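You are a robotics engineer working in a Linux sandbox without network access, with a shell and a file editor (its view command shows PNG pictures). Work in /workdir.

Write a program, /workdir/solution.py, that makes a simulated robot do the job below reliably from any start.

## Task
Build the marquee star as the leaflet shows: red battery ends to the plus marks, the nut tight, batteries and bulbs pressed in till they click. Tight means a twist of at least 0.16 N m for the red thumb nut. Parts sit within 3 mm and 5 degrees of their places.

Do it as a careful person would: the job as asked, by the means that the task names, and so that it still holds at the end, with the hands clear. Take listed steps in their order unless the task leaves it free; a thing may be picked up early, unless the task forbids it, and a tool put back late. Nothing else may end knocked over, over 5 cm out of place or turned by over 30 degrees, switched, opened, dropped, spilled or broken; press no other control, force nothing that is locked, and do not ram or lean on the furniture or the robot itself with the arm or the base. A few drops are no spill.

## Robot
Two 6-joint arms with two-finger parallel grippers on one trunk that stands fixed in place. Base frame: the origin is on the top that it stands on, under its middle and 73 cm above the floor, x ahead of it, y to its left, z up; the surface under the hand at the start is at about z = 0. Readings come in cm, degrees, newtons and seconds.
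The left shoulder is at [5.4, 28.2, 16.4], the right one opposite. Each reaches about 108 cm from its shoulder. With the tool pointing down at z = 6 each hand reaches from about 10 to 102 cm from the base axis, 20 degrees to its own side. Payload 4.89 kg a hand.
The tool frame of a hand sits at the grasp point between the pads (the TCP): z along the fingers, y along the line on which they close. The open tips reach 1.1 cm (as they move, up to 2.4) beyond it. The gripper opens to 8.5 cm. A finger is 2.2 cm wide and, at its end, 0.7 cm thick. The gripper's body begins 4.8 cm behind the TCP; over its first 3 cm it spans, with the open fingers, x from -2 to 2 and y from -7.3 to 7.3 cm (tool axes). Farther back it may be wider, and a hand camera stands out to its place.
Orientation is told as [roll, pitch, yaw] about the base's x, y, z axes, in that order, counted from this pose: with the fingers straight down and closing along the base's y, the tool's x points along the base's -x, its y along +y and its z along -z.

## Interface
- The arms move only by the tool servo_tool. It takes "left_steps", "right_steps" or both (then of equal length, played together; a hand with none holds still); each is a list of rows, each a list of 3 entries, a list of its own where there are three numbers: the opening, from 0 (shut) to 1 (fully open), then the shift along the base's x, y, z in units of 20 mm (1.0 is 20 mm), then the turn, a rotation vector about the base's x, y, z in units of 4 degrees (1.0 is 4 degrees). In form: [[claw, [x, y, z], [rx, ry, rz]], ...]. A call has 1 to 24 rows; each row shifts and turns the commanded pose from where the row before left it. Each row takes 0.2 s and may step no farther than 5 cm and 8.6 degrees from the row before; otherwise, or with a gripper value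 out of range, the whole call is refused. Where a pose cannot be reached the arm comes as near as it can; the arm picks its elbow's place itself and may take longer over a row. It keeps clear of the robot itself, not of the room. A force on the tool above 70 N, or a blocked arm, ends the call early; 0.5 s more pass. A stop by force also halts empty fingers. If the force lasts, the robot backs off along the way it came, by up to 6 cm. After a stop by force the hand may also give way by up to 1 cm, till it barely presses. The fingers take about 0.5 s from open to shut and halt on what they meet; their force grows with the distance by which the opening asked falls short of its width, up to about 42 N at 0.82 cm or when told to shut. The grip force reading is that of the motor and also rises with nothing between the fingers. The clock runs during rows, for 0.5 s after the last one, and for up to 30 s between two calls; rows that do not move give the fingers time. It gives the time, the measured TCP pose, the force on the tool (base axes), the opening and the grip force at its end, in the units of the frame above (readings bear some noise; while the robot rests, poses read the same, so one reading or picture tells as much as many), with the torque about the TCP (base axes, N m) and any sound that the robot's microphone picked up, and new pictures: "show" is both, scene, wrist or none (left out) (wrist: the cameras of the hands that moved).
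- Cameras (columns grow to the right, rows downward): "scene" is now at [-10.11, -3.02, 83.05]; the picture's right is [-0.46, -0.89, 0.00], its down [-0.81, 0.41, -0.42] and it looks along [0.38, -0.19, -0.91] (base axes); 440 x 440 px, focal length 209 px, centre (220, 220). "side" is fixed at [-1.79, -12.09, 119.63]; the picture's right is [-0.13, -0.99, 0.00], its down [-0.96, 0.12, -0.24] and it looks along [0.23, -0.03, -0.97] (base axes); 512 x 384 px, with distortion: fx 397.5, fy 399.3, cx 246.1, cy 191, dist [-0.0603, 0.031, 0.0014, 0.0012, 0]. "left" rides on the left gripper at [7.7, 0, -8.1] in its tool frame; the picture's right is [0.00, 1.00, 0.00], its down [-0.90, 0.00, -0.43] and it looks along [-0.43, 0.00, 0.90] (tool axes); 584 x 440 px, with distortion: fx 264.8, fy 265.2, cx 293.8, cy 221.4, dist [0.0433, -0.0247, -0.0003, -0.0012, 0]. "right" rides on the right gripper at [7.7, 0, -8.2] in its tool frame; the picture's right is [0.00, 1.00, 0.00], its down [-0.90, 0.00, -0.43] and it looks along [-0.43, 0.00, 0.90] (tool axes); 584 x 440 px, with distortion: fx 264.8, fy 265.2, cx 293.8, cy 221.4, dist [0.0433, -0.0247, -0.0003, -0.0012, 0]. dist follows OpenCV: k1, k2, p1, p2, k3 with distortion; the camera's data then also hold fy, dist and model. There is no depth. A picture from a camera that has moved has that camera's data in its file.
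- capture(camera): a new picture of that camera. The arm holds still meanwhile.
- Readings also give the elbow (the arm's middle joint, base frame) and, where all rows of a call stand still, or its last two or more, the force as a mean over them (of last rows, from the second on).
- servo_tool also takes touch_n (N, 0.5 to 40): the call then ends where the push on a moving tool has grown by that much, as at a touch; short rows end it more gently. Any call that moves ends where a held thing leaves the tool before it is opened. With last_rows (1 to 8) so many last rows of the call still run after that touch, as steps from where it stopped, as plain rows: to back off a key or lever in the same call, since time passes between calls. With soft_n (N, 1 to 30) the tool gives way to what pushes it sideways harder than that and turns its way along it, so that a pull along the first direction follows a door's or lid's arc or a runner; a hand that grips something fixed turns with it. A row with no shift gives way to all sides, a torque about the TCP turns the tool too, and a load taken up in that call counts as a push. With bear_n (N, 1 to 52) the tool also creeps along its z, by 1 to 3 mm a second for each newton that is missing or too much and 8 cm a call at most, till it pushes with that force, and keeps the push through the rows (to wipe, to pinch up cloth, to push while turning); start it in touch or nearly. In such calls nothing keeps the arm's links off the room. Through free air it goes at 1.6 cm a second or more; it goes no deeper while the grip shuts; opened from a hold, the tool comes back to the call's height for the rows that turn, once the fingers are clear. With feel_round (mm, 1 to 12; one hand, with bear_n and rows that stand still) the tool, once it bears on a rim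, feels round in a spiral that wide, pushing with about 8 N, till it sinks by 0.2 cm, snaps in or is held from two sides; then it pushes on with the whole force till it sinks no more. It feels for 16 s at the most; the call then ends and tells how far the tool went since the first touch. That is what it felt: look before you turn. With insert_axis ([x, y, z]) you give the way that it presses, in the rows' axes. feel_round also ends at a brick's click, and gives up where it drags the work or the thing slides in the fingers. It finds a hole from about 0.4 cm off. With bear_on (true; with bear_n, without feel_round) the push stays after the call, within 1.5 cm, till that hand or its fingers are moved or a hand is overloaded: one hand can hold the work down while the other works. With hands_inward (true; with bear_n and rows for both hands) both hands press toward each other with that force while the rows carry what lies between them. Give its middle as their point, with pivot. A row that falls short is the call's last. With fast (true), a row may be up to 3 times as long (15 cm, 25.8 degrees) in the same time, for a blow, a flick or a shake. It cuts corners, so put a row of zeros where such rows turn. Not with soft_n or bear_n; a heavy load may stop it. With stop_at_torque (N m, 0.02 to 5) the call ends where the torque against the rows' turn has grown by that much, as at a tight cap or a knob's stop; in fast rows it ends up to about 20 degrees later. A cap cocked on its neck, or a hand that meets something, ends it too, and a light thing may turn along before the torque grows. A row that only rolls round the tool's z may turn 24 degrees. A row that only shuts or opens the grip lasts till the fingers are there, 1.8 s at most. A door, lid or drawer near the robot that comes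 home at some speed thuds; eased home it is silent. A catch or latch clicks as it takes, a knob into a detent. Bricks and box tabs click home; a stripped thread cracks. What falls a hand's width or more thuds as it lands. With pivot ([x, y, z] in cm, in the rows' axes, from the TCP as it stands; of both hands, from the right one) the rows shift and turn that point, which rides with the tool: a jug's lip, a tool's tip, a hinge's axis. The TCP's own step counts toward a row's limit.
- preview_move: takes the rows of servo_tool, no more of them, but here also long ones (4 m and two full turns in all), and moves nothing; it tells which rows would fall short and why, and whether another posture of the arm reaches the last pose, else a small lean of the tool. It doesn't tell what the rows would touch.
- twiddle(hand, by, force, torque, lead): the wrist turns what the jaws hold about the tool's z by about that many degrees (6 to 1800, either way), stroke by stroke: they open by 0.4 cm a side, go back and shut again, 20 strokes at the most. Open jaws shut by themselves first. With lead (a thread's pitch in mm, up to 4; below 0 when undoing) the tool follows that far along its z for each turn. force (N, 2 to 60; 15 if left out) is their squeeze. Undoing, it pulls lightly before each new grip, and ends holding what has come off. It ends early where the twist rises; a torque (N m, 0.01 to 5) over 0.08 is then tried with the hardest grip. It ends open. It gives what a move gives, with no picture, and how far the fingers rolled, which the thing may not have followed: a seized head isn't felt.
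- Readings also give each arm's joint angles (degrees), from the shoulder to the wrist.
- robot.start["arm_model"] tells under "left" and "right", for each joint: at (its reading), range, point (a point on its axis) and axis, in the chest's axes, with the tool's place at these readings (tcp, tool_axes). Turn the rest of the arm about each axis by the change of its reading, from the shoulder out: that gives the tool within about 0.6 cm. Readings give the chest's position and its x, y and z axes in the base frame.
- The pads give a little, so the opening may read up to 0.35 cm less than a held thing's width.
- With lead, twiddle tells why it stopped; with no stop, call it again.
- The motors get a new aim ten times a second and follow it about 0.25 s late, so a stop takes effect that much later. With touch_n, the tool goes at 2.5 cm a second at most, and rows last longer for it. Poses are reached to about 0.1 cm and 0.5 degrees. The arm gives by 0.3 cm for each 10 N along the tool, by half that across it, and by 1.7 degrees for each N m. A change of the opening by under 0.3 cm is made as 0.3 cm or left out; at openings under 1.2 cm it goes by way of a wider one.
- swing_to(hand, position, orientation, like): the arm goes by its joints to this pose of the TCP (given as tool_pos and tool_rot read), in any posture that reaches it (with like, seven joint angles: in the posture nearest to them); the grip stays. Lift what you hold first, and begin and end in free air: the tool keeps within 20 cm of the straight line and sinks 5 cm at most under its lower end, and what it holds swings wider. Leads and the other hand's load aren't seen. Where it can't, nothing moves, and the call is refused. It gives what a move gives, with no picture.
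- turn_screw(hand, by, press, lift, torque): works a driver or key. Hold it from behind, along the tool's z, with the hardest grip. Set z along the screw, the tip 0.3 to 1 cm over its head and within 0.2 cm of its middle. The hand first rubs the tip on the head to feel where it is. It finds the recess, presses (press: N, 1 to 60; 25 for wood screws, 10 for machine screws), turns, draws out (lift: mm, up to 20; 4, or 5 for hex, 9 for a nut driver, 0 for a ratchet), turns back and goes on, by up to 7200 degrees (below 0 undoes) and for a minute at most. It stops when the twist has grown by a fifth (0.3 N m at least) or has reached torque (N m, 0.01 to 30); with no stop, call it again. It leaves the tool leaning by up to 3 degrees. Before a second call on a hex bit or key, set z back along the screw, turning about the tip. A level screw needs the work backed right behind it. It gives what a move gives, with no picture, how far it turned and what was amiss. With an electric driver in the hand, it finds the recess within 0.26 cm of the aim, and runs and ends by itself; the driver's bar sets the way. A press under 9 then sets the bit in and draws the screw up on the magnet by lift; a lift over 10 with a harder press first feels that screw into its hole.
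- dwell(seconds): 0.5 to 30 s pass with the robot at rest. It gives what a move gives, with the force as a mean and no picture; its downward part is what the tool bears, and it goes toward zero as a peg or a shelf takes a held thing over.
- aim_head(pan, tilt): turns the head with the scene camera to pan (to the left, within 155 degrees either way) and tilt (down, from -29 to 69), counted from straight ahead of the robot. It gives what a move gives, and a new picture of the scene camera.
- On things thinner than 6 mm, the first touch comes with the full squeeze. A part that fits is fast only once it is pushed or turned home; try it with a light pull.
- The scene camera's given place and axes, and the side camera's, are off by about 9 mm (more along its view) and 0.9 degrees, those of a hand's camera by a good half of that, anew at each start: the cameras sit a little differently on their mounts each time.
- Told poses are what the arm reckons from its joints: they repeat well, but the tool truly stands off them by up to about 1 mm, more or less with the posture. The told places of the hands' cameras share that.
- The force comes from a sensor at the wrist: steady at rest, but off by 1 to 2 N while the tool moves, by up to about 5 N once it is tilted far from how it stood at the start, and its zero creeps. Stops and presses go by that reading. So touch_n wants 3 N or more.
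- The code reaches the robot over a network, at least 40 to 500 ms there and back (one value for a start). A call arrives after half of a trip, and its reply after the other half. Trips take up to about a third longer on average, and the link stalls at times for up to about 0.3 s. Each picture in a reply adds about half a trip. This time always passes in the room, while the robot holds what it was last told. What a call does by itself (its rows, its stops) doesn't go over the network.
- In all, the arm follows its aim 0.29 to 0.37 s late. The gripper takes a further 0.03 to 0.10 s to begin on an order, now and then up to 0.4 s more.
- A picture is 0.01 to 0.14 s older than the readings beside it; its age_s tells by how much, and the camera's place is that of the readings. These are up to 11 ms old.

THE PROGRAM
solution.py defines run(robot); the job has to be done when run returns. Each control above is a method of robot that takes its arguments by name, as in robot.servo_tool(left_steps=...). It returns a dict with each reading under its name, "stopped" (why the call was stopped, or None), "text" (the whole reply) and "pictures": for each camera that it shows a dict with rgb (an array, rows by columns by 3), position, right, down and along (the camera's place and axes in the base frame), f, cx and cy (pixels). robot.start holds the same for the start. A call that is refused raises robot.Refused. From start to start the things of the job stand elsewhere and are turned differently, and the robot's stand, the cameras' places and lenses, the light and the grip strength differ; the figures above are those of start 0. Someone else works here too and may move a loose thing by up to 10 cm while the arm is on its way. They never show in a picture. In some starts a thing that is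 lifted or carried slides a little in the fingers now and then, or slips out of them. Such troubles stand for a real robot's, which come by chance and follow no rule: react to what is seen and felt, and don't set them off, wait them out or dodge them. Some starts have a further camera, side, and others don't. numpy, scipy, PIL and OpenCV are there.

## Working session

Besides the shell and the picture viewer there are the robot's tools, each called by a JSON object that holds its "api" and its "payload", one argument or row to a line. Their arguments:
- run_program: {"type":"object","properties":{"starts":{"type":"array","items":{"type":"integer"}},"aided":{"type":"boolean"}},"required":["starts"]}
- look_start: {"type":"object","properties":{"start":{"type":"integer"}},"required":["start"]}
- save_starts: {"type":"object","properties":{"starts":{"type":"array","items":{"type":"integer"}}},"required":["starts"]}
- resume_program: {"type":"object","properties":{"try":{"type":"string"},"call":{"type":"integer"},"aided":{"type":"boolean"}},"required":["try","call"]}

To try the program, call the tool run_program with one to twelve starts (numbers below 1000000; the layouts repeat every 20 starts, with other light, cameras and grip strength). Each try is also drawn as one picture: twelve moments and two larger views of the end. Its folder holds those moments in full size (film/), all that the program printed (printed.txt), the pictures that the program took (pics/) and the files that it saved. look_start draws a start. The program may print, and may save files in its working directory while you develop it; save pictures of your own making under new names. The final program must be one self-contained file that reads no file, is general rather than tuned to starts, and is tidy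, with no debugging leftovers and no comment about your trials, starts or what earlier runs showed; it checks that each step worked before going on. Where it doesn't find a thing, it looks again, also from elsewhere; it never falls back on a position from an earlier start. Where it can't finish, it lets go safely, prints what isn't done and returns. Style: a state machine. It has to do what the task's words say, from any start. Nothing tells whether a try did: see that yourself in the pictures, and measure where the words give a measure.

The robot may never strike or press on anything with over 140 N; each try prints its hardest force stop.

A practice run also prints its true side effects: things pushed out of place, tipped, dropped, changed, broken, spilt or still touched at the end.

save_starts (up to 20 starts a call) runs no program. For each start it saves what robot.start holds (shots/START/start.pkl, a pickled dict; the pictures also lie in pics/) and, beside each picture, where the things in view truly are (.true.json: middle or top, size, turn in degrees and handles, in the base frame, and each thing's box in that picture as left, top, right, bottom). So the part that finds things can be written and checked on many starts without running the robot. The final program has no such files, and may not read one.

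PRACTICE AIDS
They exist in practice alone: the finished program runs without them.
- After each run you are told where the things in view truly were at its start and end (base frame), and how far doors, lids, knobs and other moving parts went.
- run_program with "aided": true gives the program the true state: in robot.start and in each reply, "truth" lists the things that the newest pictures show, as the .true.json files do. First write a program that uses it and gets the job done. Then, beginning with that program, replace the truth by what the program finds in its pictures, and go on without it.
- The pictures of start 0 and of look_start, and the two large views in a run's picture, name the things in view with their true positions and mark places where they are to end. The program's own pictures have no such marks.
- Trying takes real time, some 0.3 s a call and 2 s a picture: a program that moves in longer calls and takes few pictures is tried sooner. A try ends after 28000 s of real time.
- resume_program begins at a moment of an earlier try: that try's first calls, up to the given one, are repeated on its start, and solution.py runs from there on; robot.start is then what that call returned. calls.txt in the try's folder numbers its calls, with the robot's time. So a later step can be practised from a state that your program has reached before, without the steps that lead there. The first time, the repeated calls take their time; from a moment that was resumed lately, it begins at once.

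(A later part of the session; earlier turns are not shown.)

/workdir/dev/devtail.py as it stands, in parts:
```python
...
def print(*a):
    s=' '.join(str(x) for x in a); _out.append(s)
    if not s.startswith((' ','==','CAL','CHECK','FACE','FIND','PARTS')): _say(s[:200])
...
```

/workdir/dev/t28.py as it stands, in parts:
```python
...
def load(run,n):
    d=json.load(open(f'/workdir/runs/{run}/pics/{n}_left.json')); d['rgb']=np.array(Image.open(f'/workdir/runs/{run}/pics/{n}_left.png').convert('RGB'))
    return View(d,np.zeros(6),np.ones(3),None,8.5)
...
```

{"api": "run_program", "payload": {
  "starts": [58,59,60,62,63,65,67,68,69,73,75,79],
  "aided": true
}}

```text
start 58: the program ran to its end; ended at 1534 s after 570 calls; force stops 0; side effects: none; picture: runs/022_start58/film.png
truly, at the start (base frame, cm): battery keeper middle [25.2, 10.5, 1.9], turned -90.0 degrees; star face middle [27.2, -58.1, 1.8], turned 15.0 degrees; glitter rosette middle [44.1, -9.4, 1.4], turned -99.0 degrees; teal battery middle [19.9, 14.7, 1.6], turned -98.0 degrees; teal battery middle [42.5, 4.3, 1.6], turned 20.0 degrees; red thumb nut middle [18.9, -4.3, 1.0], turned -71.0 degrees; red bulb middle [36.2, 4.7, 1.8], turned -80.0 degrees; red bulb middle [29.9, 20.5, 0.9], turned 51.0 degrees; red bulb middle [51.1, -1.8, 1.8], turned 170.0 degrees; red bulb middle [33.7, -0.6, 1.8], turned -41.0 degrees; red bulb middle [27.5, -8.0, 1.8], turned -124.0 degrees; gold bulb middle [52.4, 3.7, 1.8], turned 48.0 degrees; gold bulb middle [31.0, 16.1, 1.2], turned 59.0 degrees; gold bulb middle [29.3, -3.1, 1.8], turned -136.0 degrees; gold bulb middle [39.0, 19.6, 0.9], turned 9.0 degrees; gold bulb middle [48.0, -0.1, 1.8], turned -19.0 degrees
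truly, at the end (base frame, cm): battery keeper middle [33.2, -26.8, 3.0], turned -89.0 degrees; star face middle [33.6, -25.6, 4.2], turned -18.0 degrees; glitter rosette middle [33.2, -26.8, 5.5], turned -126.0 degrees; teal battery middle [35.3, -26.9, 2.1], turned -89.0 degrees; teal battery middle [31.1, -26.9, 2.1], turned -92.0 degrees; red thumb nut middle [33.2, -26.9, 6.6], turned 165.0 degrees; red bulb middle [35.0, -21.5, 4.0], turned 75.0 degrees; red bulb middle [35.0, -32.2, 4.0], turned 106.0 degrees; red bulb middle [28.7, -23.6, 4.0], turned 60.0 degrees; red bulb middle [38.8, -26.9, 4.0], turned 106.0 degrees; red bulb middle [28.7, -30.1, 4.0], turned 30.0 degrees; gold bulb middle [36.1, -35.8, 4.0], turned 103.0 degrees; gold bulb middle [36.1, -17.9, 4.0], turned 135.0 degrees; gold bulb middle [42.6, -26.9, 4.0], turned 74.0 degrees; gold bulb middle [25.6, -21.3, 4.0], turned 77.0 degrees; gold bulb middle [25.6, -32.4, 4.0], turned 2.0 degrees
The star is built.
real 2351 sim 1533.4 calls 570 left [] 0

start 59: the program ran to its end; ended at 1233 s after 524 calls; force stops 0; side effects: none; picture: runs/022_start59/film.png
truly, at the start (base frame, cm): battery keeper middle [25.2, 5.5, 1.9], turned -90.0 degrees; star face middle [24.0, -63.7, 1.8], turned 103.0 degrees; glitter rosette middle [45.9, 15.4, 0.5], turned -76.0 degrees; teal battery middle [27.2, -11.5, 1.6], turned 134.0 degrees; teal battery middle [46.5, -14.8, 1.6], turned -149.0 degrees; red thumb nut middle [42.2, 0.0, 1.6], turned -112.0 degrees; red bulb middle [37.8, 14.0, 0.9], turned 24.0 degrees; red bulb middle [42.5, 9.3, 1.8], turned 61.0 degrees; red bulb middle [52.9, -7.2, 1.8], turned 99.0 degrees; red bulb middle [23.2, -4.3, 1.8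], turned 167.0 degrees; red bulb middle [52.0, 5.2, 1.8], turned 90.0 degrees; gold bulb middle [50.9, -3.2, 1.8], turned 154.0 degrees; gold bulb middle [38.8, -16.7, 1.8], turned -102.0 degrees; gold bulb middle [36.5, -6.3, 1.8], turned -176.0 degrees; gold bulb middle [25.7, 10.7, 1.3], turned 129.0 degrees; gold bulb middle [28.8, 17.0, 0.9], turned 103.0 degrees
truly, at the end (base frame, cm): battery keeper middle [33.4, -31.8, 3.0], turned -91.0 degrees; star face middle [32.4, -32.6, 4.2], turned 126.0 degrees; glitter rosette middle [33.3, -31.9, 5.5], turned -117.0 degrees; teal battery middle [35.4, -31.9, 2.1], turned -89.0 degrees; teal battery middle [31.2, -31.9, 2.1], turned -89.0 degrees; red thumb nut middle [33.3, -31.9, 6.6], turned -153.0 degrees; red bulb middle [28.8, -28.6, 4.0], turned 59.0 degrees; red bulb middle [35.1, -37.2, 4.0], turned 104.0 degrees; red bulb middle [38.9, -31.9, 4.0], turned 86.0 degrees; red bulb middle [35.1, -26.6, 4.0], turned 74.0 degrees; red bulb middle [28.8, -35.2, 4.0], turned 60.0 degrees; gold bulb middle [36.2, -40.8, 4.0], turned 108.0 degrees; gold bulb middle [25.7, -26.3, 4.0], turned 104.0 degrees; gold bulb middle [42.7, -31.9, 4.0], turned 50.0 degrees; gold bulb middle [36.3, -23.0, 4.0], turned 75.0 degrees; gold bulb middle [25.7, -37.4, 4.0], turned 33.0 degrees
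The star is built.
real 1919 sim 1233.3 calls 524 left [] 0

start 60: the program ran to its end; ended at 1314 s after 492 calls; force stops 0; side effects: none; picture: runs/022_start60/film.png
truly, at the start (base frame, cm): battery keeper middle [20.2, 10.5, 1.9], turned -90.0 degrees; star face middle [24.4, -63.1, 1.8], turned 93.0 degrees; glitter rosette middle [47.9, 1.5, 1.4], turned -110.0 degrees; teal battery middle [38.0, -10.6, 1.6], turned 167.0 degrees; teal battery middle [22.5, 20.5, 0.7], turned -47.0 degrees; red thumb nut middle [45.6, 14.0, 1.6], turned -40.0 degrees; red bulb middle [11.2, -3.7, 0.9], turned -80.0 degrees; red bulb middle [22.1, 0.9, 1.8], turned 172.0 degrees; red bulb middle [23.2, -3.2, 1.8], turned 99.0 degrees; red bulb middle [40.1, 6.2, 1.8], turned 25.0 degrees; red bulb middle [10.4, -0.3, 0.9], turned 39.0 degrees; gold bulb middle [37.5, -4.9, 1.8], turned -113.0 degrees; gold bulb middle [25.4, 16.7, 0.9], turned 161.0 degrees; gold bulb middle [35.5, 22.7, 0.9], turned -175.0 degrees; gold bulb middle [18.5, 6.2, 1.8], turned 144.0 degrees; gold bulb middle [34.8, 11.5, 1.8], turned 174.0 degrees
truly, at the end (base frame, cm): battery keeper middle [28.3, -26.9, 3.0], turned -90.0 degrees; star face middle [27.3, -27.6, 4.2], turned 125.0 degrees; glitter rosette middle [28.3, -26.9, 5.5], turned -140.0 degrees; teal battery middle [26.2, -26.9, 2.1], turned -90.0 degrees; teal battery middle [30.4, -26.9, 2.1], turned -92.0 degrees; red thumb nut middle [28.3, -26.9, 6.6], turned -108.0 degrees; red bulb middle [23.8, -23.6, 4.0], turned -89.0 degrees; red bulb middle [30.1, -21.6, 4.0], turned 75.0 degrees; red bulb middle [23.8, -30.1, 4.0], turned 79.0 degrees; red bulb middle [30.0, -32.3, 4.0],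 turned 75.0 degrees; red bulb middle [33.9, -27.0, 4.0], turned -149.0 degrees; gold bulb middle [20.7, -32.3, 4.0], turned -17.0 degrees; gold bulb middle [20.8, -21.3, 4.0], turned 75.0 degrees; gold bulb middle [37.7, -27.0, 4.0], turned 58.0 degrees; gold bulb middle [31.1, -35.9, 4.0], turned 76.0 degrees; gold bulb middle [31.3, -18.0, 4.0], turned 152.0 degrees
The star is built.
real 2019 sim 1313.6 calls 492 left [] 0

start 62: the program ran to its end; ended at 1276 s after 513 calls; force stops 0; side effects: none; picture: runs/022_start62/film.png
truly, at the start (base frame, cm): battery keeper middle [25.2, 5.5, 1.9], turned -90.0 degrees; star face middle [25.4, -65.4, 1.8], turned 40.0 degrees; glitter rosette middle [52.1, -3.3, 1.4], turned 136.0 degrees; teal battery middle [43.1, -1.0, 1.6], turned -77.0 degrees; teal battery middle [34.1, 9.5, 1.6], turned 171.0 degrees; red thumb nut middle [43.2, 18.2, 0.7], turned 179.0 degrees; red bulb middle [35.8, 3.6, 1.8], turned 169.0 degrees; red bulb middle [21.6, 15.2, 0.9], turned 15.0 degrees; red bulb middle [17.1, -0.4, 0.9], turned 150.0 degrees; red bulb middle [49.2, -9.8, 1.8], turned 94.0 degrees; red bulb middle [53.8, 6.2, 1.8], turned 65.0 degrees; gold bulb middle [30.3, -6.2, 1.8], turned 140.0 degrees; gold bulb middle [34.5, 16.0, 0.9], turned 109.0 degrees; gold bulb middle [42.7, -11.9, 1.8], turned 45.0 degrees; gold bulb middle [19.2, -18.9, 1.3], turned 127.0 degrees; gold bulb middle [43.0, 13.9, 0.9], turned 129.0 degrees
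truly, at the end (base frame, cm): battery keeper middle [33.2, -31.9, 3.0], turned -90.0 degrees; star face middle [32.2, -31.1, 4.2], turned 54.0 degrees; glitter rosette middle [33.2, -31.8, 5.5], turned 165.0 degrees; teal battery middle [31.1, -31.9, 2.1], turned -92.0 degrees; teal battery middle [35.3, -31.9, 2.1], turned -90.0 degrees; red thumb nut middle [33.2, -31.9, 6.6], turned 96.0 degrees; red bulb middle [38.8, -31.9, 4.0], turned 46.0 degrees; red bulb middle [28.7, -28.6, 4.0], turned 61.0 degrees; red bulb middle [34.9, -37.2, 4.0], turned 47.0 degrees; red bulb middle [28.7, -35.2, 4.0], turned 61.0 degrees; red bulb middle [35.0, -26.5, 4.0], turned 76.0 degrees; gold bulb middle [36.1, -22.9, 4.0], turned 81.0 degrees; gold bulb middle [25.6, -26.3, 4.0], turned 94.0 degrees; gold bulb middle [25.6, -37.4, 4.0], turned 108.0 degrees; gold bulb middle [42.6, -31.9, 4.0], turned 62.0 degrees; gold bulb middle [36.1, -40.8, 4.0], turned -163.0 degrees
The star is built.
real 1912 sim 1275.4 calls 513 left [] 0

start 63: the program ran to its end; ended at 1255 s after 540 calls; force stops 0; side effects: none; picture: runs/022_start63/film.png
truly, at the start (base frame, cm): battery keeper middle [25.2, 5.5, 1.9], turned -90.0 degrees; star face middle [25.3, -63.4, 1.8], turned -112.0 degrees; glitter rosette middle [49.1, -3.5, 1.4], turned 131.0 degrees; teal battery middle [32.8, 17.0, 0.7], turned -159.0 degrees; teal battery middle [26.0, -6.4, 1.6], turned 76.0 degrees; red thumb nut middle [52.6, 5.9, 1.6], turned 165.0 degrees; red bulb middle [15.7, -10.9, 0.9], turned -135.0 degrees; red bulb middle [27.5, 0.6, 1.8], turned 128.0 degrees; red bulb middle [18.8, -1.5, 1.5], turned 153.0 degrees; red bulb middle [35.7, 12.2, 0.9],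 turned 57.0 degrees; red bulb middle [49.1, 15.8, 0.9], turned -84.0 degrees; gold bulb middle [25.7, 14.1, 0.9], turned 60.0 degrees; gold bulb middle [35.0, -9.4, 1.8], turned 149.0 degrees; gold bulb middle [48.7, -15.7, 1.8], turned -81.0 degrees; gold bulb middle [42.8, -13.1, 1.8], turned 105.0 degrees; gold bulb middle [43.6, 10.7, 1.3], turned 43.0 degrees
truly, at the end (base frame, cm): battery keeper middle [33.3, -32.0, 3.0], turned -90.0 degrees; star face middle [34.6, -32.0, 4.2], turned -90.0 degrees; glitter rosette middle [33.3, -32.0, 5.5], turned 98.0 degrees; teal battery middle [35.5, -32.0, 2.1], turned -90.0 degrees; teal battery middle [31.3, -32.0, 2.1], turned -91.0 degrees; red thumb nut middle [33.4, -32.0, 6.6], turned 91.0 degrees; red bulb middle [28.8, -35.3, 4.0], turned -149.0 degrees; red bulb middle [35.1, -26.7, 4.0], turned 76.0 degrees; red bulb middle [35.1, -37.3, 4.0], turned 75.0 degrees; red bulb middle [39.0, -32.0, 4.0], turned 151.0 degrees; red bulb middle [28.8, -28.7, 4.0], turned 60.0 degrees; gold bulb middle [36.3, -41.0, 4.0], turned 105.0 degrees; gold bulb middle [42.8, -32.0, 4.0], turned 60.0 degrees; gold bulb middle [25.8, -26.5, 4.0], turned 135.0 degrees; gold bulb middle [25.8, -37.5, 4.0], turned 136.0 degrees; gold bulb middle [36.3, -23.1, 4.0], turned 105.0 degrees
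second battery: the left arm was stopped as it rose
The star is built.
real 1937 sim 1254.6 calls 540 left [] 0

start 65: the program ran to its end; ended at 1351 s after 574 calls; force stops 0; side effects: none; picture: runs/022_start65/film.png
truly, at the start (base frame, cm): battery keeper middle [25.2, 25.5, 1.9], turned -90.0 degrees; star face middle [29.4, -48.5, 1.8], turned 106.0 degrees; glitter rosette middle [40.3, 11.4, 1.4], turned -177.0 degrees; teal battery middle [18.5, 17.9, 1.3], turned 164.0 degrees; teal battery middle [15.0, 0.2, 0.7], turned 57.0 degrees; red thumb nut middle [28.2, 11.1, 1.6], turned 54.0 degrees; red bulb middle [27.1, 29.9, 1.8], turned 99.0 degrees; red bulb middle [43.4, 35.2, 0.9], turned -174.0 degrees; red bulb middle [36.5, 23.6, 1.8], turned 169.0 degrees; red bulb middle [47.5, 8.5, 1.8], turned 55.0 degrees; red bulb middle [46.6, 28.8, 1.8], turned 135.0 degrees; gold bulb middle [31.0, 33.3, 0.9], turned -82.0 degrees; gold bulb middle [49.8, 31.1, 1.2], turned 125.0 degrees; gold bulb middle [41.8, 27.5, 1.8], turned -84.0 degrees; gold bulb middle [52.7, 16.5, 1.8], turned -98.0 degrees; gold bulb middle [21.6, 10.6, 1.8], turned -119.0 degrees
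truly, at the end (base frame, cm): battery keeper middle [33.3, -11.9, 3.0], turned -89.0 degrees; star face middle [32.4, -12.6, 4.2], turned 126.0 degrees; glitter rosette middle [33.4, -11.9, 5.5], turned 158.0 degrees; teal battery middle [35.4, -11.9, 2.1], turned -90.0 degrees; teal battery middle [31.2, -11.9, 2.1], turned -92.0 degrees; red thumb nut middle [33.3, -11.9, 6.6], turned 12.0 degrees; red bulb middle [38.9, -11.9, 4.0], turned -150.0 degrees; red bulb middle [28.8, -8.6, 4.0], turned 91.0 degrees; red bulb middle [35.1, -6.6, 4.0], turned 75.0 degrees; red bulb middle [28.8, -15.2, 4.0], turned 60.0 degrees; red bulb middle [35.1, -17.2, 4.0], turned 113.0 degrees; gold bulb middle [25.8, -6.4, 4.0], turned 76.0 degrees; gold bulb middle [36.3, -3.0, 4.0], turned -16.0 degrees; gold bulb middle [42.7, -11.9, 4.0], turned 43.0 degrees; gold bulb middle [36.2, -20.9, 4.0], turned 91.0 degrees; gold bulb middle [25.7, -17.4, 4.0], turned 77.0 degrees
first battery: the fingers did not close on the battery as expected
The star is built.
real 1960 sim 1351.3 calls 574 left [] 0

start 67: the program ran to its end; ended at 1453 s after 528 calls; force stops 0; side effects: none; picture: runs/022_start67/film.png
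truly, at the start (base frame, cm): battery keeper middle [25.2, 15.5, 1.9], turned -90.0 degrees; star face middle [27.7, -59.2, 1.8], turned 169.0 degrees; glitter rosette middle [45.9, 28.6, 0.5], turned -157.0 degrees; teal battery middle [17.3, -2.4, 0.7], turned -40.0 degrees; teal battery middle [38.6, 22.3, 1.1], turned 101.0 degrees; red thumb nut middle [31.5, 3.3, 1.6], turned -47.0 degrees; red bulb middle [17.9, 10.8, 0.9], turned -177.0 degrees; red bulb middle [49.3, 12.6, 1.8], turned 46.0 degrees; red bulb middle [43.3, -3.6, 1.8], turned 177.0 degrees; red bulb middle [23.9, 25.7, 0.9], turned 139.0 degrees; red bulb middle [26.3, 4.9, 1.8], turned 128.0 degrees; gold bulb middle [50.0, 1.9, 1.8], turned 151.0 degrees; gold bulb middle [30.7, 24.3, 0.9], turned 146.0 degrees; gold bulb middle [30.7, 9.1, 1.8], turned -22.0 degrees; gold bulb middle [34.6, -4.5, 1.8], turned 150.0 degrees; gold bulb middle [19.0, 6.2, 1.3], turned 130.0 degrees
truly, at the end (base frame, cm): battery keeper middle [33.3, -22.0, 3.0], turned -90.0 degrees; star face middle [33.8, -23.0, 4.2], turned -162.0 degrees; glitter rosette middle [33.3, -21.8, 5.5], turned 145.0 degrees; teal battery middle [31.2, -21.9, 2.1], turned -90.0 degrees; teal battery middle [35.4, -21.9, 2.1], turned -91.0 degrees; red thumb nut middle [33.3, -21.9, 6.6], turned -45.0 degrees; red bulb middle [35.1, -16.6, 4.0], turned -164.0 degrees; red bulb middle [35.1, -27.3, 4.0], turned 104.0 degrees; red bulb middle [28.8, -25.2, 4.0], turned 31.0 degrees; red bulb middle [28.8, -18.7, 4.0], turned 88.0 degrees; red bulb middle [38.9, -21.9, 4.0], turned 105.0 degrees; gold bulb middle [36.3, -30.9, 4.0], turned 75.0 degrees; gold bulb middle [36.2, -13.0, 4.0], turned -165.0 degrees; gold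 bulb middle [42.7, -21.9, 4.0], turned 71.0 degrees; gold bulb middle [25.8, -27.5, 4.0], turned 104.0 degrees; gold bulb middle [25.7, -16.4, 4.0], turned 105.0 degrees
The star is built.
real 2198 sim 1453.2 calls 528 left [] 0

start 68: the program ran to its end; ended at 1310 s after 569 calls; force stops 0; side effects: none; picture: runs/022_start68/film.png
truly, at the start (base frame, cm): battery keeper middle [20.2, 5.5, 1.9], turned -90.0 degrees; star face middle [24.9, -64.4, 1.8], turned 95.0 degrees; glitter rosette middle [45.9, 8.2, 1.4], turned 87.0 degrees; teal battery middle [28.4, 3.2, 1.6], turned 154.0 degrees; teal battery middle [14.9, 2.9, 1.6], turned -92.0 degrees; red thumb nut middle [38.2, 1.5, 1.6], turned 20.0 degrees; red bulb middle [37.6, -7.0, 1.8], turned 37.0 degrees; red bulb middle [22.5, 14.2, 0.9], turned 85.0 degrees; red bulb middle [47.5, -6.8, 1.8], turned 63.0 degrees; red bulb middle [14.1, -1.4, 1.3], turned 120.0 degrees; red bulb middle [41.2, -10.1, 1.8], turned -62.0 degrees; gold bulb middle [36.7, 10.8, 1.3], turned 136.0 degrees; gold bulb middle [44.4, -2.7, 1.8], turned 26.0 degrees; gold bulb middle [44.1, 2.8, 1.8], turned -28.0 degrees; gold bulb middle [29.7, 13.8, 0.9], turned 58.0 degrees; gold bulb middle [13.1, -15.4, 0.9], turned -159.0 degrees
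truly, at the end (base frame, cm): battery keeper middle [28.0, -32.0, 3.0], turned -91.0 degrees; star face middle [27.0, -32.7, 4.2], turned 126.0 degrees; glitter rosette middle [28.1, -32.0, 5.5], turned 95.0 degrees; teal battery middle [30.2, -32.0, 2.1], turned -90.0 degrees; teal battery middle [26.0, -32.0, 2.1], turned -90.0 degrees; red thumb nut middle [28.1, -32.0, 6.6], turned -19.0 degrees; red bulb middle [29.8, -37.3, 4.0], turned 102.0 degrees; red bulb middle [23.6, -28.7, 4.0], turned 77.0 degrees; red bulb middle [33.7, -32.0, 4.0], turned 76.0 degrees; red bulb middle [29.8, -26.6, 4.0], turned 106.0 degrees; red bulb middle [23.5, -35.2, 4.0], turned 77.0 degrees; gold bulb middle [31.0, -23.0, 4.0], turned 30.0 degrees; gold bulb middle [37.5, -32.0, 4.0], turned 16.0 degrees; gold bulb middle [20.5, -37.5, 4.0], turned 77.0 degrees; gold bulb middle [31.0, -40.9, 4.0], turned 105.0 degrees; gold bulb middle [20.5, -26.4, 4.0], turned 44.0 degrees
The star is built.
real 2014 sim 1310.1 calls 569 left [] 0

start 69: the program ran to its end; ended at 1158 s after 490 calls; force stops 0; side effects: none; picture: runs/022_start69/film.png
truly, at the start (base frame, cm): battery keeper middle [25.2, 15.5, 1.9], turned -90.0 degrees; star face middle [30.6, -55.6, 1.8], turned 103.0 degrees; glitter rosette middle [26.0, 10.5, 1.4], turned -105.0 degrees; teal battery middle [18.8, -12.9, 0.7], turned 93.0 degrees; teal battery middle [18.5, 23.6, 0.7], turned 51.0 degrees; red thumb nut middle [39.7, 1.5, 1.6], turned 1.0 degrees; red bulb middle [45.3, 0.7, 1.8], turned 94.0 degrees; red bulb middle [40.5, 23.6, 0.9], turned 47.0 degrees; red bulb middle [38.7, 27.6, 0.9], turned 115.0 degrees; red bulb middle [31.7, 23.0, 0.9], turned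 34.0 degrees; red bulb middle [44.6, 14.7, 1.8], turned 111.0 degrees; gold bulb middle [42.8, 21.7, 0.9], turned 112.0 degrees; gold bulb middle [48.3, 22.8, 0.9], turned 100.0 degrees; gold bulb middle [26.2, 2.5, 1.8], turned -117.0 degrees; gold bulb middle [34.8, 25.6, 0.9], turned 159.0 degrees; gold bulb middle [47.3, 8.8, 1.8], turned -119.0 degrees
truly, at the end (base frame, cm): battery keeper middle [33.3, -21.9, 3.0], turned -90.0 degrees; star face middle [32.2, -22.5, 4.2], turned 126.0 degrees; glitter rosette middle [33.2, -21.8, 5.5], turned 175.0 degrees; teal battery middle [35.4, -21.9, 2.1], turned -91.0 degrees; teal battery middle [31.2, -21.9, 2.1], turned -90.0 degrees; red thumb nut middle [33.3, -21.9, 6.6], turned -87.0 degrees; red bulb middle [28.7, -18.6, 4.0], turned 61.0 degrees; red bulb middle [38.9, -21.9, 4.0], turned 62.0 degrees; red bulb middle [35.0, -16.6, 4.0], turned 76.0 degrees; red bulb middle [35.0, -27.2, 4.0], turned -104.0 degrees; red bulb middle [28.7, -25.1, 4.0], turned 33.0 degrees; gold bulb middle [25.7, -16.3, 4.0], turned -46.0 degrees; gold bulb middle [42.7, -21.9, 4.0], turned -14.0 degrees; gold bulb middle [25.6, -27.4, 4.0], turned 106.0 degrees; gold bulb middle [36.2, -13.0, 4.0], turned 104.0 degrees; gold bulb middle [36.1, -30.8, 4.0], turned 106.0 degrees
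The star is built.
real 1735 sim 1157.9 calls 490 left [] 0

start 73: the program ran to its end; ended at 1470 s after 551 calls; force stops 0; side effects: none; picture: runs/022_start73/film.png
truly, at the start (base frame, cm): battery keeper middle [25.2, 15.5, 1.9], turned -90.0 degrees; star face middle [31.9, -55.0, 1.8], turned -54.0 degrees; glitter rosette middle [34.2, 11.1, 1.4], turned 91.0 degrees; teal battery middle [18.7, -3.2, 1.3], turned -1.0 degrees; teal battery middle [47.8, -4.4, 1.6], turned -170.0 degrees; red thumb nut middle [48.1, 1.0, 1.6], turned -163.0 degrees; red bulb middle [22.8, 9.7, 1.8], turned 147.0 degrees; red bulb middle [45.6, 21.3, 0.9], turned 99.0 degrees; red bulb middle [33.9, -0.9, 1.8], turned 169.0 degrees; red bulb middle [52.7, 15.3, 1.8], turned 93.0 degrees; red bulb middle [26.7, -2.5, 1.8], turned 110.0 degrees; gold bulb middle [18.7, 5.3, 0.9], turned 170.0 degrees; gold bulb middle [40.7, 12.4, 1.8], turned -137.0 degrees; gold bulb middle [43.5, 8.1, 1.8], turned -146.0 degrees; gold bulb middle [29.4, 20.8, 1.3], turned 133.0 degrees; gold bulb middle [23.4, 20.5, 1.3], turned 92.0 degrees
truly, at the end (base frame, cm): battery keeper middle [33.3, -21.9, 3.0], turned -92.0 degrees; star face middle [34.5, -21.9, 4.2], turned -91.0 degrees; glitter rosette middle [33.3, -21.8, 5.5], turned 40.0 degrees; teal battery middle [35.4, -22.0, 2.1], turned -91.0 degrees; teal battery middle [31.2, -21.9, 2.1], turned -91.0 degrees; red thumb nut middle [33.3, -21.9, 6.6], turned 154.0 degrees; red bulb middle [38.9, -22.1, 4.0], turned 48.0 degrees; red bulb middle [35.1, -16.6, 4.0], turned -44.0 degrees; red bulb middle [28.8, -18.5, 4.0], turned 62.0 degrees; red bulb middle [34.9, -27.3, 4.0], turned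 105.0 degrees; red bulb middle [28.7, -25.1, 4.0], turned 50.0 degrees; gold bulb middle [25.6, -27.3, 4.0], turned 133.0 degrees; gold bulb middle [25.8, -16.2, 4.0], turned 44.0 degrees; gold bulb middle [36.0, -30.9, 4.0], turned 105.0 degrees; gold bulb middle [36.4, -13.1, 4.0], turned 76.0 degrees; gold bulb middle [42.7, -22.1, 4.0], turned 47.0 degrees
thumb nut: the fingers did not close on the nut as expected
The star is built.
real 2177 sim 1469.7 calls 551 left [] 0

start 75: the program ran to its end; ended at 1416 s after 547 calls; force stops 0; side effects: none; picture: runs/022_start75/film.png
truly, at the start (base frame, cm): battery keeper middle [25.2, 15.5, 1.9], turned -90.0 degrees; star face middle [27.8, -50.8, 1.8], turned -89.0 degrees; glitter rosette middle [45.5, -2.6, 1.4], turned -178.0 degrees; teal battery middle [26.8, 8.0, 1.6], turned -103.0 degrees; teal battery middle [41.5, 25.3, 0.7], turned 67.0 degrees; red thumb nut middle [52.4, 12.4, 1.6], turned 157.0 degrees; red bulb middle [42.4, 14.7, 1.8], turned -19.0 degrees; red bulb middle [28.5, 20.7, 1.3], turned 103.0 degrees; red bulb middle [53.1, 3.3, 1.8], turned 143.0 degrees; red bulb middle [33.7, 6.5, 1.8], turned -57.0 degrees; red bulb middle [46.7, 7.2, 1.8], turned -40.0 degrees; gold bulb middle [19.2, 2.5, 1.3], turned -128.0 degrees; gold bulb middle [53.6, 22.0, 0.9], turned 54.0 degrees; gold bulb middle [19.4, 19.3, 1.7], turned -146.0 degrees; gold bulb middle [19.6, 23.4, 0.9], turned 140.0 degrees; gold bulb middle [34.8, 18.8, 1.8], turned 49.0 degrees
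truly, at the end (base frame, cm): battery keeper middle [33.2, -22.2, 3.0], turned -92.0 degrees; star face middle [34.5, -22.2, 4.2], turned -90.0 degrees; glitter rosette middle [33.2, -22.2, 5.5], turned 161.0 degrees; teal battery middle [31.1, -22.1, 2.1], turned -90.0 degrees; teal battery middle [35.3, -22.2, 2.1], turned -90.0 degrees; red thumb nut middle [33.2, -22.2, 6.6], turned 71.0 degrees; red bulb middle [38.8, -22.2, 4.0], turned 89.0 degrees; red bulb middle [35.0, -16.8, 4.0], turned 74.0 degrees; red bulb middle [34.9, -27.5, 4.0], turned 117.0 degrees; red bulb middle [28.7, -18.8, 4.0], turned 90.0 degrees; red bulb middle [28.7, -25.4, 4.0], turned 58.0 degrees; gold bulb middle [25.7, -16.6, 4.0], turned 90.0 degrees; gold bulb middle [25.6, -27.6, 4.0], turned -165.0 degrees; gold bulb middle [36.2, -13.2, 4.0], turned 43.0 degrees; gold bulb middle [36.1, -31.1, 4.0], turned 75.0 degrees; gold bulb middle [42.6, -22.2, 4.0], turned 88.0 degrees
The star is built.
real 2166 sim 1416.0 calls 547 left [] 0

start 79: the program ran to its end; ended at 1313 s after 527 calls; force stops 0; side effects: none; picture: runs/022_start79/film.png
truly, at the start (base frame, cm): battery keeper middle [25.2, 5.5, 1.9], turned -90.0 degrees; star face middle [24.0, -63.7, 1.8], turned 103.0 degrees; glitter rosette middle [45.9, 15.4, 0.5], turned -76.0 degrees; teal battery middle [27.2, -11.5, 1.6], turned 134.0 degrees; teal battery middle [46.5, -14.8, 1.6], turned -149.0 degrees; red thumb nut middle [42.2, 0.0, 1.6], turned -112.0 degrees; red bulb middle [37.8, 14.0, 0.9], turned 24.0 degrees; red bulb middle [42.6, 9.3, 1.8], turned 61.0 degrees; red bulb middle [52.9, -7.2, 1.8], turned 99.0 degrees; red bulb middle [23.2, -4.3, 1.8],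 turned 167.0 degrees; red bulb middle [52.0, 5.2, 1.8], turned 90.0 degrees; gold bulb middle [50.9, -3.2, 1.8], turned 154.0 degrees; gold bulb middle [38.8, -16.8, 1.8], turned -102.0 degrees; gold bulb middle [36.5, -6.3, 1.8], turned -176.0 degrees; gold bulb middle [25.7, 10.7, 1.3], turned 129.0 degrees; gold bulb middle [28.8, 17.0, 0.9], turned 103.0 degrees
truly, at the end (base frame, cm): battery keeper middle [33.3, -31.8, 3.0], turned -90.0 degrees; star face middle [32.2, -32.5, 4.2], turned 126.0 degrees; glitter rosette middle [33.3, -31.9, 5.5], turned -117.0 degrees; teal battery middle [35.3, -31.9, 2.1], turned -88.0 degrees; teal battery middle [31.1, -31.9, 2.1], turned -89.0 degrees; red thumb nut middle [33.2, -31.9, 6.6], turned -154.0 degrees; red bulb middle [28.7, -28.6, 4.0], turned 62.0 degrees; red bulb middle [35.0, -37.2, 4.0], turned 107.0 degrees; red bulb middle [38.8, -31.9, 4.0], turned 75.0 degrees; red bulb middle [34.9, -26.5, 4.0], turned 75.0 degrees; red bulb middle [28.7, -35.2, 4.0], turned 62.0 degrees; gold bulb middle [25.6, -37.4, 4.0], turned 47.0 degrees; gold bulb middle [25.6, -26.3, 4.0], turned 122.0 degrees; gold bulb middle [42.6, -31.9, 4.0], turned 47.0 degrees; gold bulb middle [36.1, -22.9, 4.0], turned 120.0 degrees; gold bulb middle [36.1, -40.8, 4.0], turned 108.0 degrees
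The star is built.
real 2045 sim 1313.0 calls 527 left [] 0
```

```bash
cd /workdir; grep -B7 -A3 "stopped as it rose" runs/022_start63/log.txt | cut -c1-200; python - <<'E'
import pickle
L=pickle.load(open('/workdir/runs/022_start63/log.pkl','rb'))
print({r['stopped'][:150] for n,t,nm,kw,r in L if t.startswith('second battery') and r.get('stopped')})
E
echo; grep -B5 "did not close" runs/022_start65/log.txt | cut -c1-200;  grep "  part" runs/022_start65/log.txt | head -2 | cut -c1-200; echo; grep -B5 "did not close" runs/022_start73/log.txt | cut -c1-200; grep -A4 "nut:locate" runs/022_start73/log.txt | grep "  part" | cut -c1-160; grep -h "CHECK top \(ros\|thumb\)" runs/022*/log.txt | awk '{printf "%.2f ",$NF}'; echo; grep -h askew runs/022*/log.txt | awk '{printf "%.1f ",$NF}'; echo; grep -h -o "bear_n': [0-9]*" runs/022*/log.txt | sort | uniq -c | tr '\n' ' '; grep -h twiddle runs/022*/log.txt | grep -o "stopped.*" | sort | uniq -c; grep -h -o "heard:[^|]*" runs/022*/log.txt | sed 's/[0-9.]*//g' | sort | uniq -c
```

```text
== second battery:locate [74 129.3]
  part [32.97 17.09  0.69] [-0.94 -0.34  0.01] 0.62 true [32.8, 17.0, 0.7] err [ 0.17  0.09 -0.01] tilt 0 yaw -159.0 z [0.0, 1.4]
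== second battery:take [78 138.1]
    [82 145.8] {'touch_n': 4.0} [31.03, 16.37, 2.69] F [1.1, -0.6, 0.4] w 2.68 
    [83 146.9] servo_t [31.03, 16.37, 2.71] F [0.9, -0.3, 0.6] w 1.4 
== second battery:lift [83 146.9]
    [84 148.5] servo_t [30.98, 16.38, 7.72] F [1.1, 0.0, -0.2] w 0.0 stopped in row 6 (left hand): the held thing left the tool; the commanded pose is now the measured one
second battery: the left arm was stopped as it rose
== second battery:recover [84 148.5]
    [85 149.6] servo_t [30.98, 16.38, 7.72] F [1.0, -0.1, -0.3] w 0.8 
== second battery:locate [86 151.3]
{"stopped in row 11 (left hand): the force on the tool changed by as much as was asked; the commanded pose now lies on the row's line, as far along as t", 'stopped in row 6 (left hand): the held thing left the tool; the commanded pose is now the measured one', "stopped in row 3 (left hand): the force on the tool changed by as much as was asked; the commanded pose now lies on the row's line, as far along as th"}

== first battery:locate [28 56.1]
  part [14.98  0.26  0.73] [0.54 0.84 0.03] 0.61 true [15.0, 0.2, 0.7] err [-0.02  0.06  0.03] tilt 19 yaw 57.0 z [-0.2, 1.6]
== first battery:take [31 71.0]
    [35 78.4] {'touch_n': 4.0} [16.15, 2.06, 2.83] F [-0.3, 0.0, 0.5] w 2.8 
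    [36 79.5] servo_t [16.14, 2.06, 2.82] F [-0.2, 0.0, 0.2] w 0.0 
first battery: the fingers did not close on the battery as expected
  part [14.98  0.26  0.73] [0.54 0.84 0.03] 0.61 true [15.0, 0.2, 0.7] err [-0.02  0.06  0.03] tilt 19 yaw 57.0 z [-0.2, 1.6]
  part [14.91  5.3   0.71] [0.75 0.66 0.02] 0.61 true [15.0, 5.3, 0.7] err [-0.09 -0.    0.01] tilt 34 yaw 41.0 z [-0.3, 1.7]

== thumb nut:locate [162 416.8]
  part [48.1   1.1   1.66] [0. 0. 1.] 0.81 true [48.1, 1.0, 1.6] err [0.   0.1  0.06] tilt 0 yaw -163.0 z [0.9, 2.2]
== thumb nut:take [165 422.6]
    [169 433.3] {'touch_n': 4.0} [48.17, 1.0, 3.77] F [0.3, -0.9, 0.4] w 3.86 
    [170 434.6] servo_t [48.17, 1.0, 3.77] F [-0.2, -1.1, 0.5] w 0.0 
thumb nut: the fingers did not close on the nut as expected
  part [48.1   1.1   1.66] [0. 0. 1.] 0.81 true [48.1, 1.0, 1.6] err [0.   0.1  0.06] tilt 0 yaw -163.0 z [0.9, 2.2]
  part [39.9  -0.72  1.65] [0. 0. 1.] 0.85 true [39.9, -0.8, 1.6] err [-0.    0.08  0.05] tilt 0 yaw -160.0 z [0.9, 2.2]
0.06 0.06 0.01 0.08 -0.02 0.04 -0.02 0.02 -0.01 0.06 0.02 0.08 -0.02 0.04 0.00 0.06 0.01 0.05 -0.03 0.05 0.04 0.10 -0.01 0.03 
0.3 0.4 0.6 0.0 0.2 2.4 0.4 0.5 0.5 0.5 0.1 1.2 0.5 
     24 bear_n': 12     120 bear_n': 13       4 bear_n': 19     118 bear_n': 22       1 bear_n': 25      67 bear_n': 28      26 bear_n': 34      12 bear_n': 35       1 bear_n': 6      45 bear_n': 8      12 stopped: the twist at the wrist rose to the torque asked for
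    144 heard: snap
```

```bash
cd /workdir && cat build.sh && wc -l src/* && grep -n "def beige" -A14 src/c_view.py && grep -n "def rise" -A25 src/b_arm.py
```

```text
#!/bin/bash
cd /workdir
if [ "$1" = final ]; then cat src/*.py > solution.py; else cat src/*.py dev/devtail.py $2 > solution.py; fi
python -m py_compile solution.py && (python -m pyflakes solution.py 2>/dev/null | head)
  125 src/a_base.py
  165 src/b_arm.py
  216 src/c_view.py
  209 src/d_parts.py
  193 src/e_bench.py
   75 src/f_grasp.py
  197 src/g_worker.py
  459 src/h_steps.py
  219 src/i_job.py
 1858 total
97:    def beige(self):
98-        r, g, b = np.moveaxis(self.smooth, 2, 0)
99-        return ramp((r - b) / (r + 4), 0.02, 0.2) * ramp((r - b) / (r + 4), 0.5, 0.36)
100-
101-    @cached_property
102-    def glitter(self):
103-        speckle = self.bright - cv2.medianBlur(self.bright, 5)
104-        return ramp(cv2.GaussianBlur(np.minimum(np.abs(speckle), 0.1) * self.beige, (0, 0), 1.5), 0.015, 0.05)
105-
106-    @cached_property
107-    def dark(self):
108-        return ramp(cv2.blur(self.bright, (61, 61)) - self.bright, 0.25, 0.55) * (1 - self.beige)
109-
110-    def ray(self, pixel):
111-        matrix = np.array([[self.focal[0], 0, self.middle[0]], [0, self.focal[1], self.middle[1]], [0, 0, 1]])
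136:    def rise(self, height):
137-        """Goes straight up by this much, or as far as the arm reaches."""
138-        poses = self.path([shifted(self.aim, height * UP)], 1.0)
139-        if not self.follow(poses + poses[-1:]) and self.stopped:
140-            raise Trouble(f"the {self.side} arm was stopped as it rose")
141-        self.settle_aim()
142-
143-    def feel(self, pose, force=4.0, step=0.25):
144-        """Goes straight toward the pose till it touches; returns whether it touched."""
145-        return not self.follow(self.path([pose], step), touch_n=force)
146-
147-    def grip(self, opening):
148-        self.opening = opening
149-        self.follow([self.aim])
150-
151-    def view(self):
152-        """The hand camera's picture from where the arm now rests."""
153-        pictures = self.reply.get("pictures", {})
154-        if self.side not in pictures or self.reply is self.robot.start:
155-            pictures = self.robot.capture(camera=self.side)["pictures"]
156-        return View(pictures[self.side], self.mount, self.gains, self.pose, self.width)
157-
158-
159-def looking_at(target, distance, yaw, pitch):
160-    """The tool pose whose camera sees the target from this distance, clear of the fingers."""
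161-    R = attitude(yaw, pitch)
```

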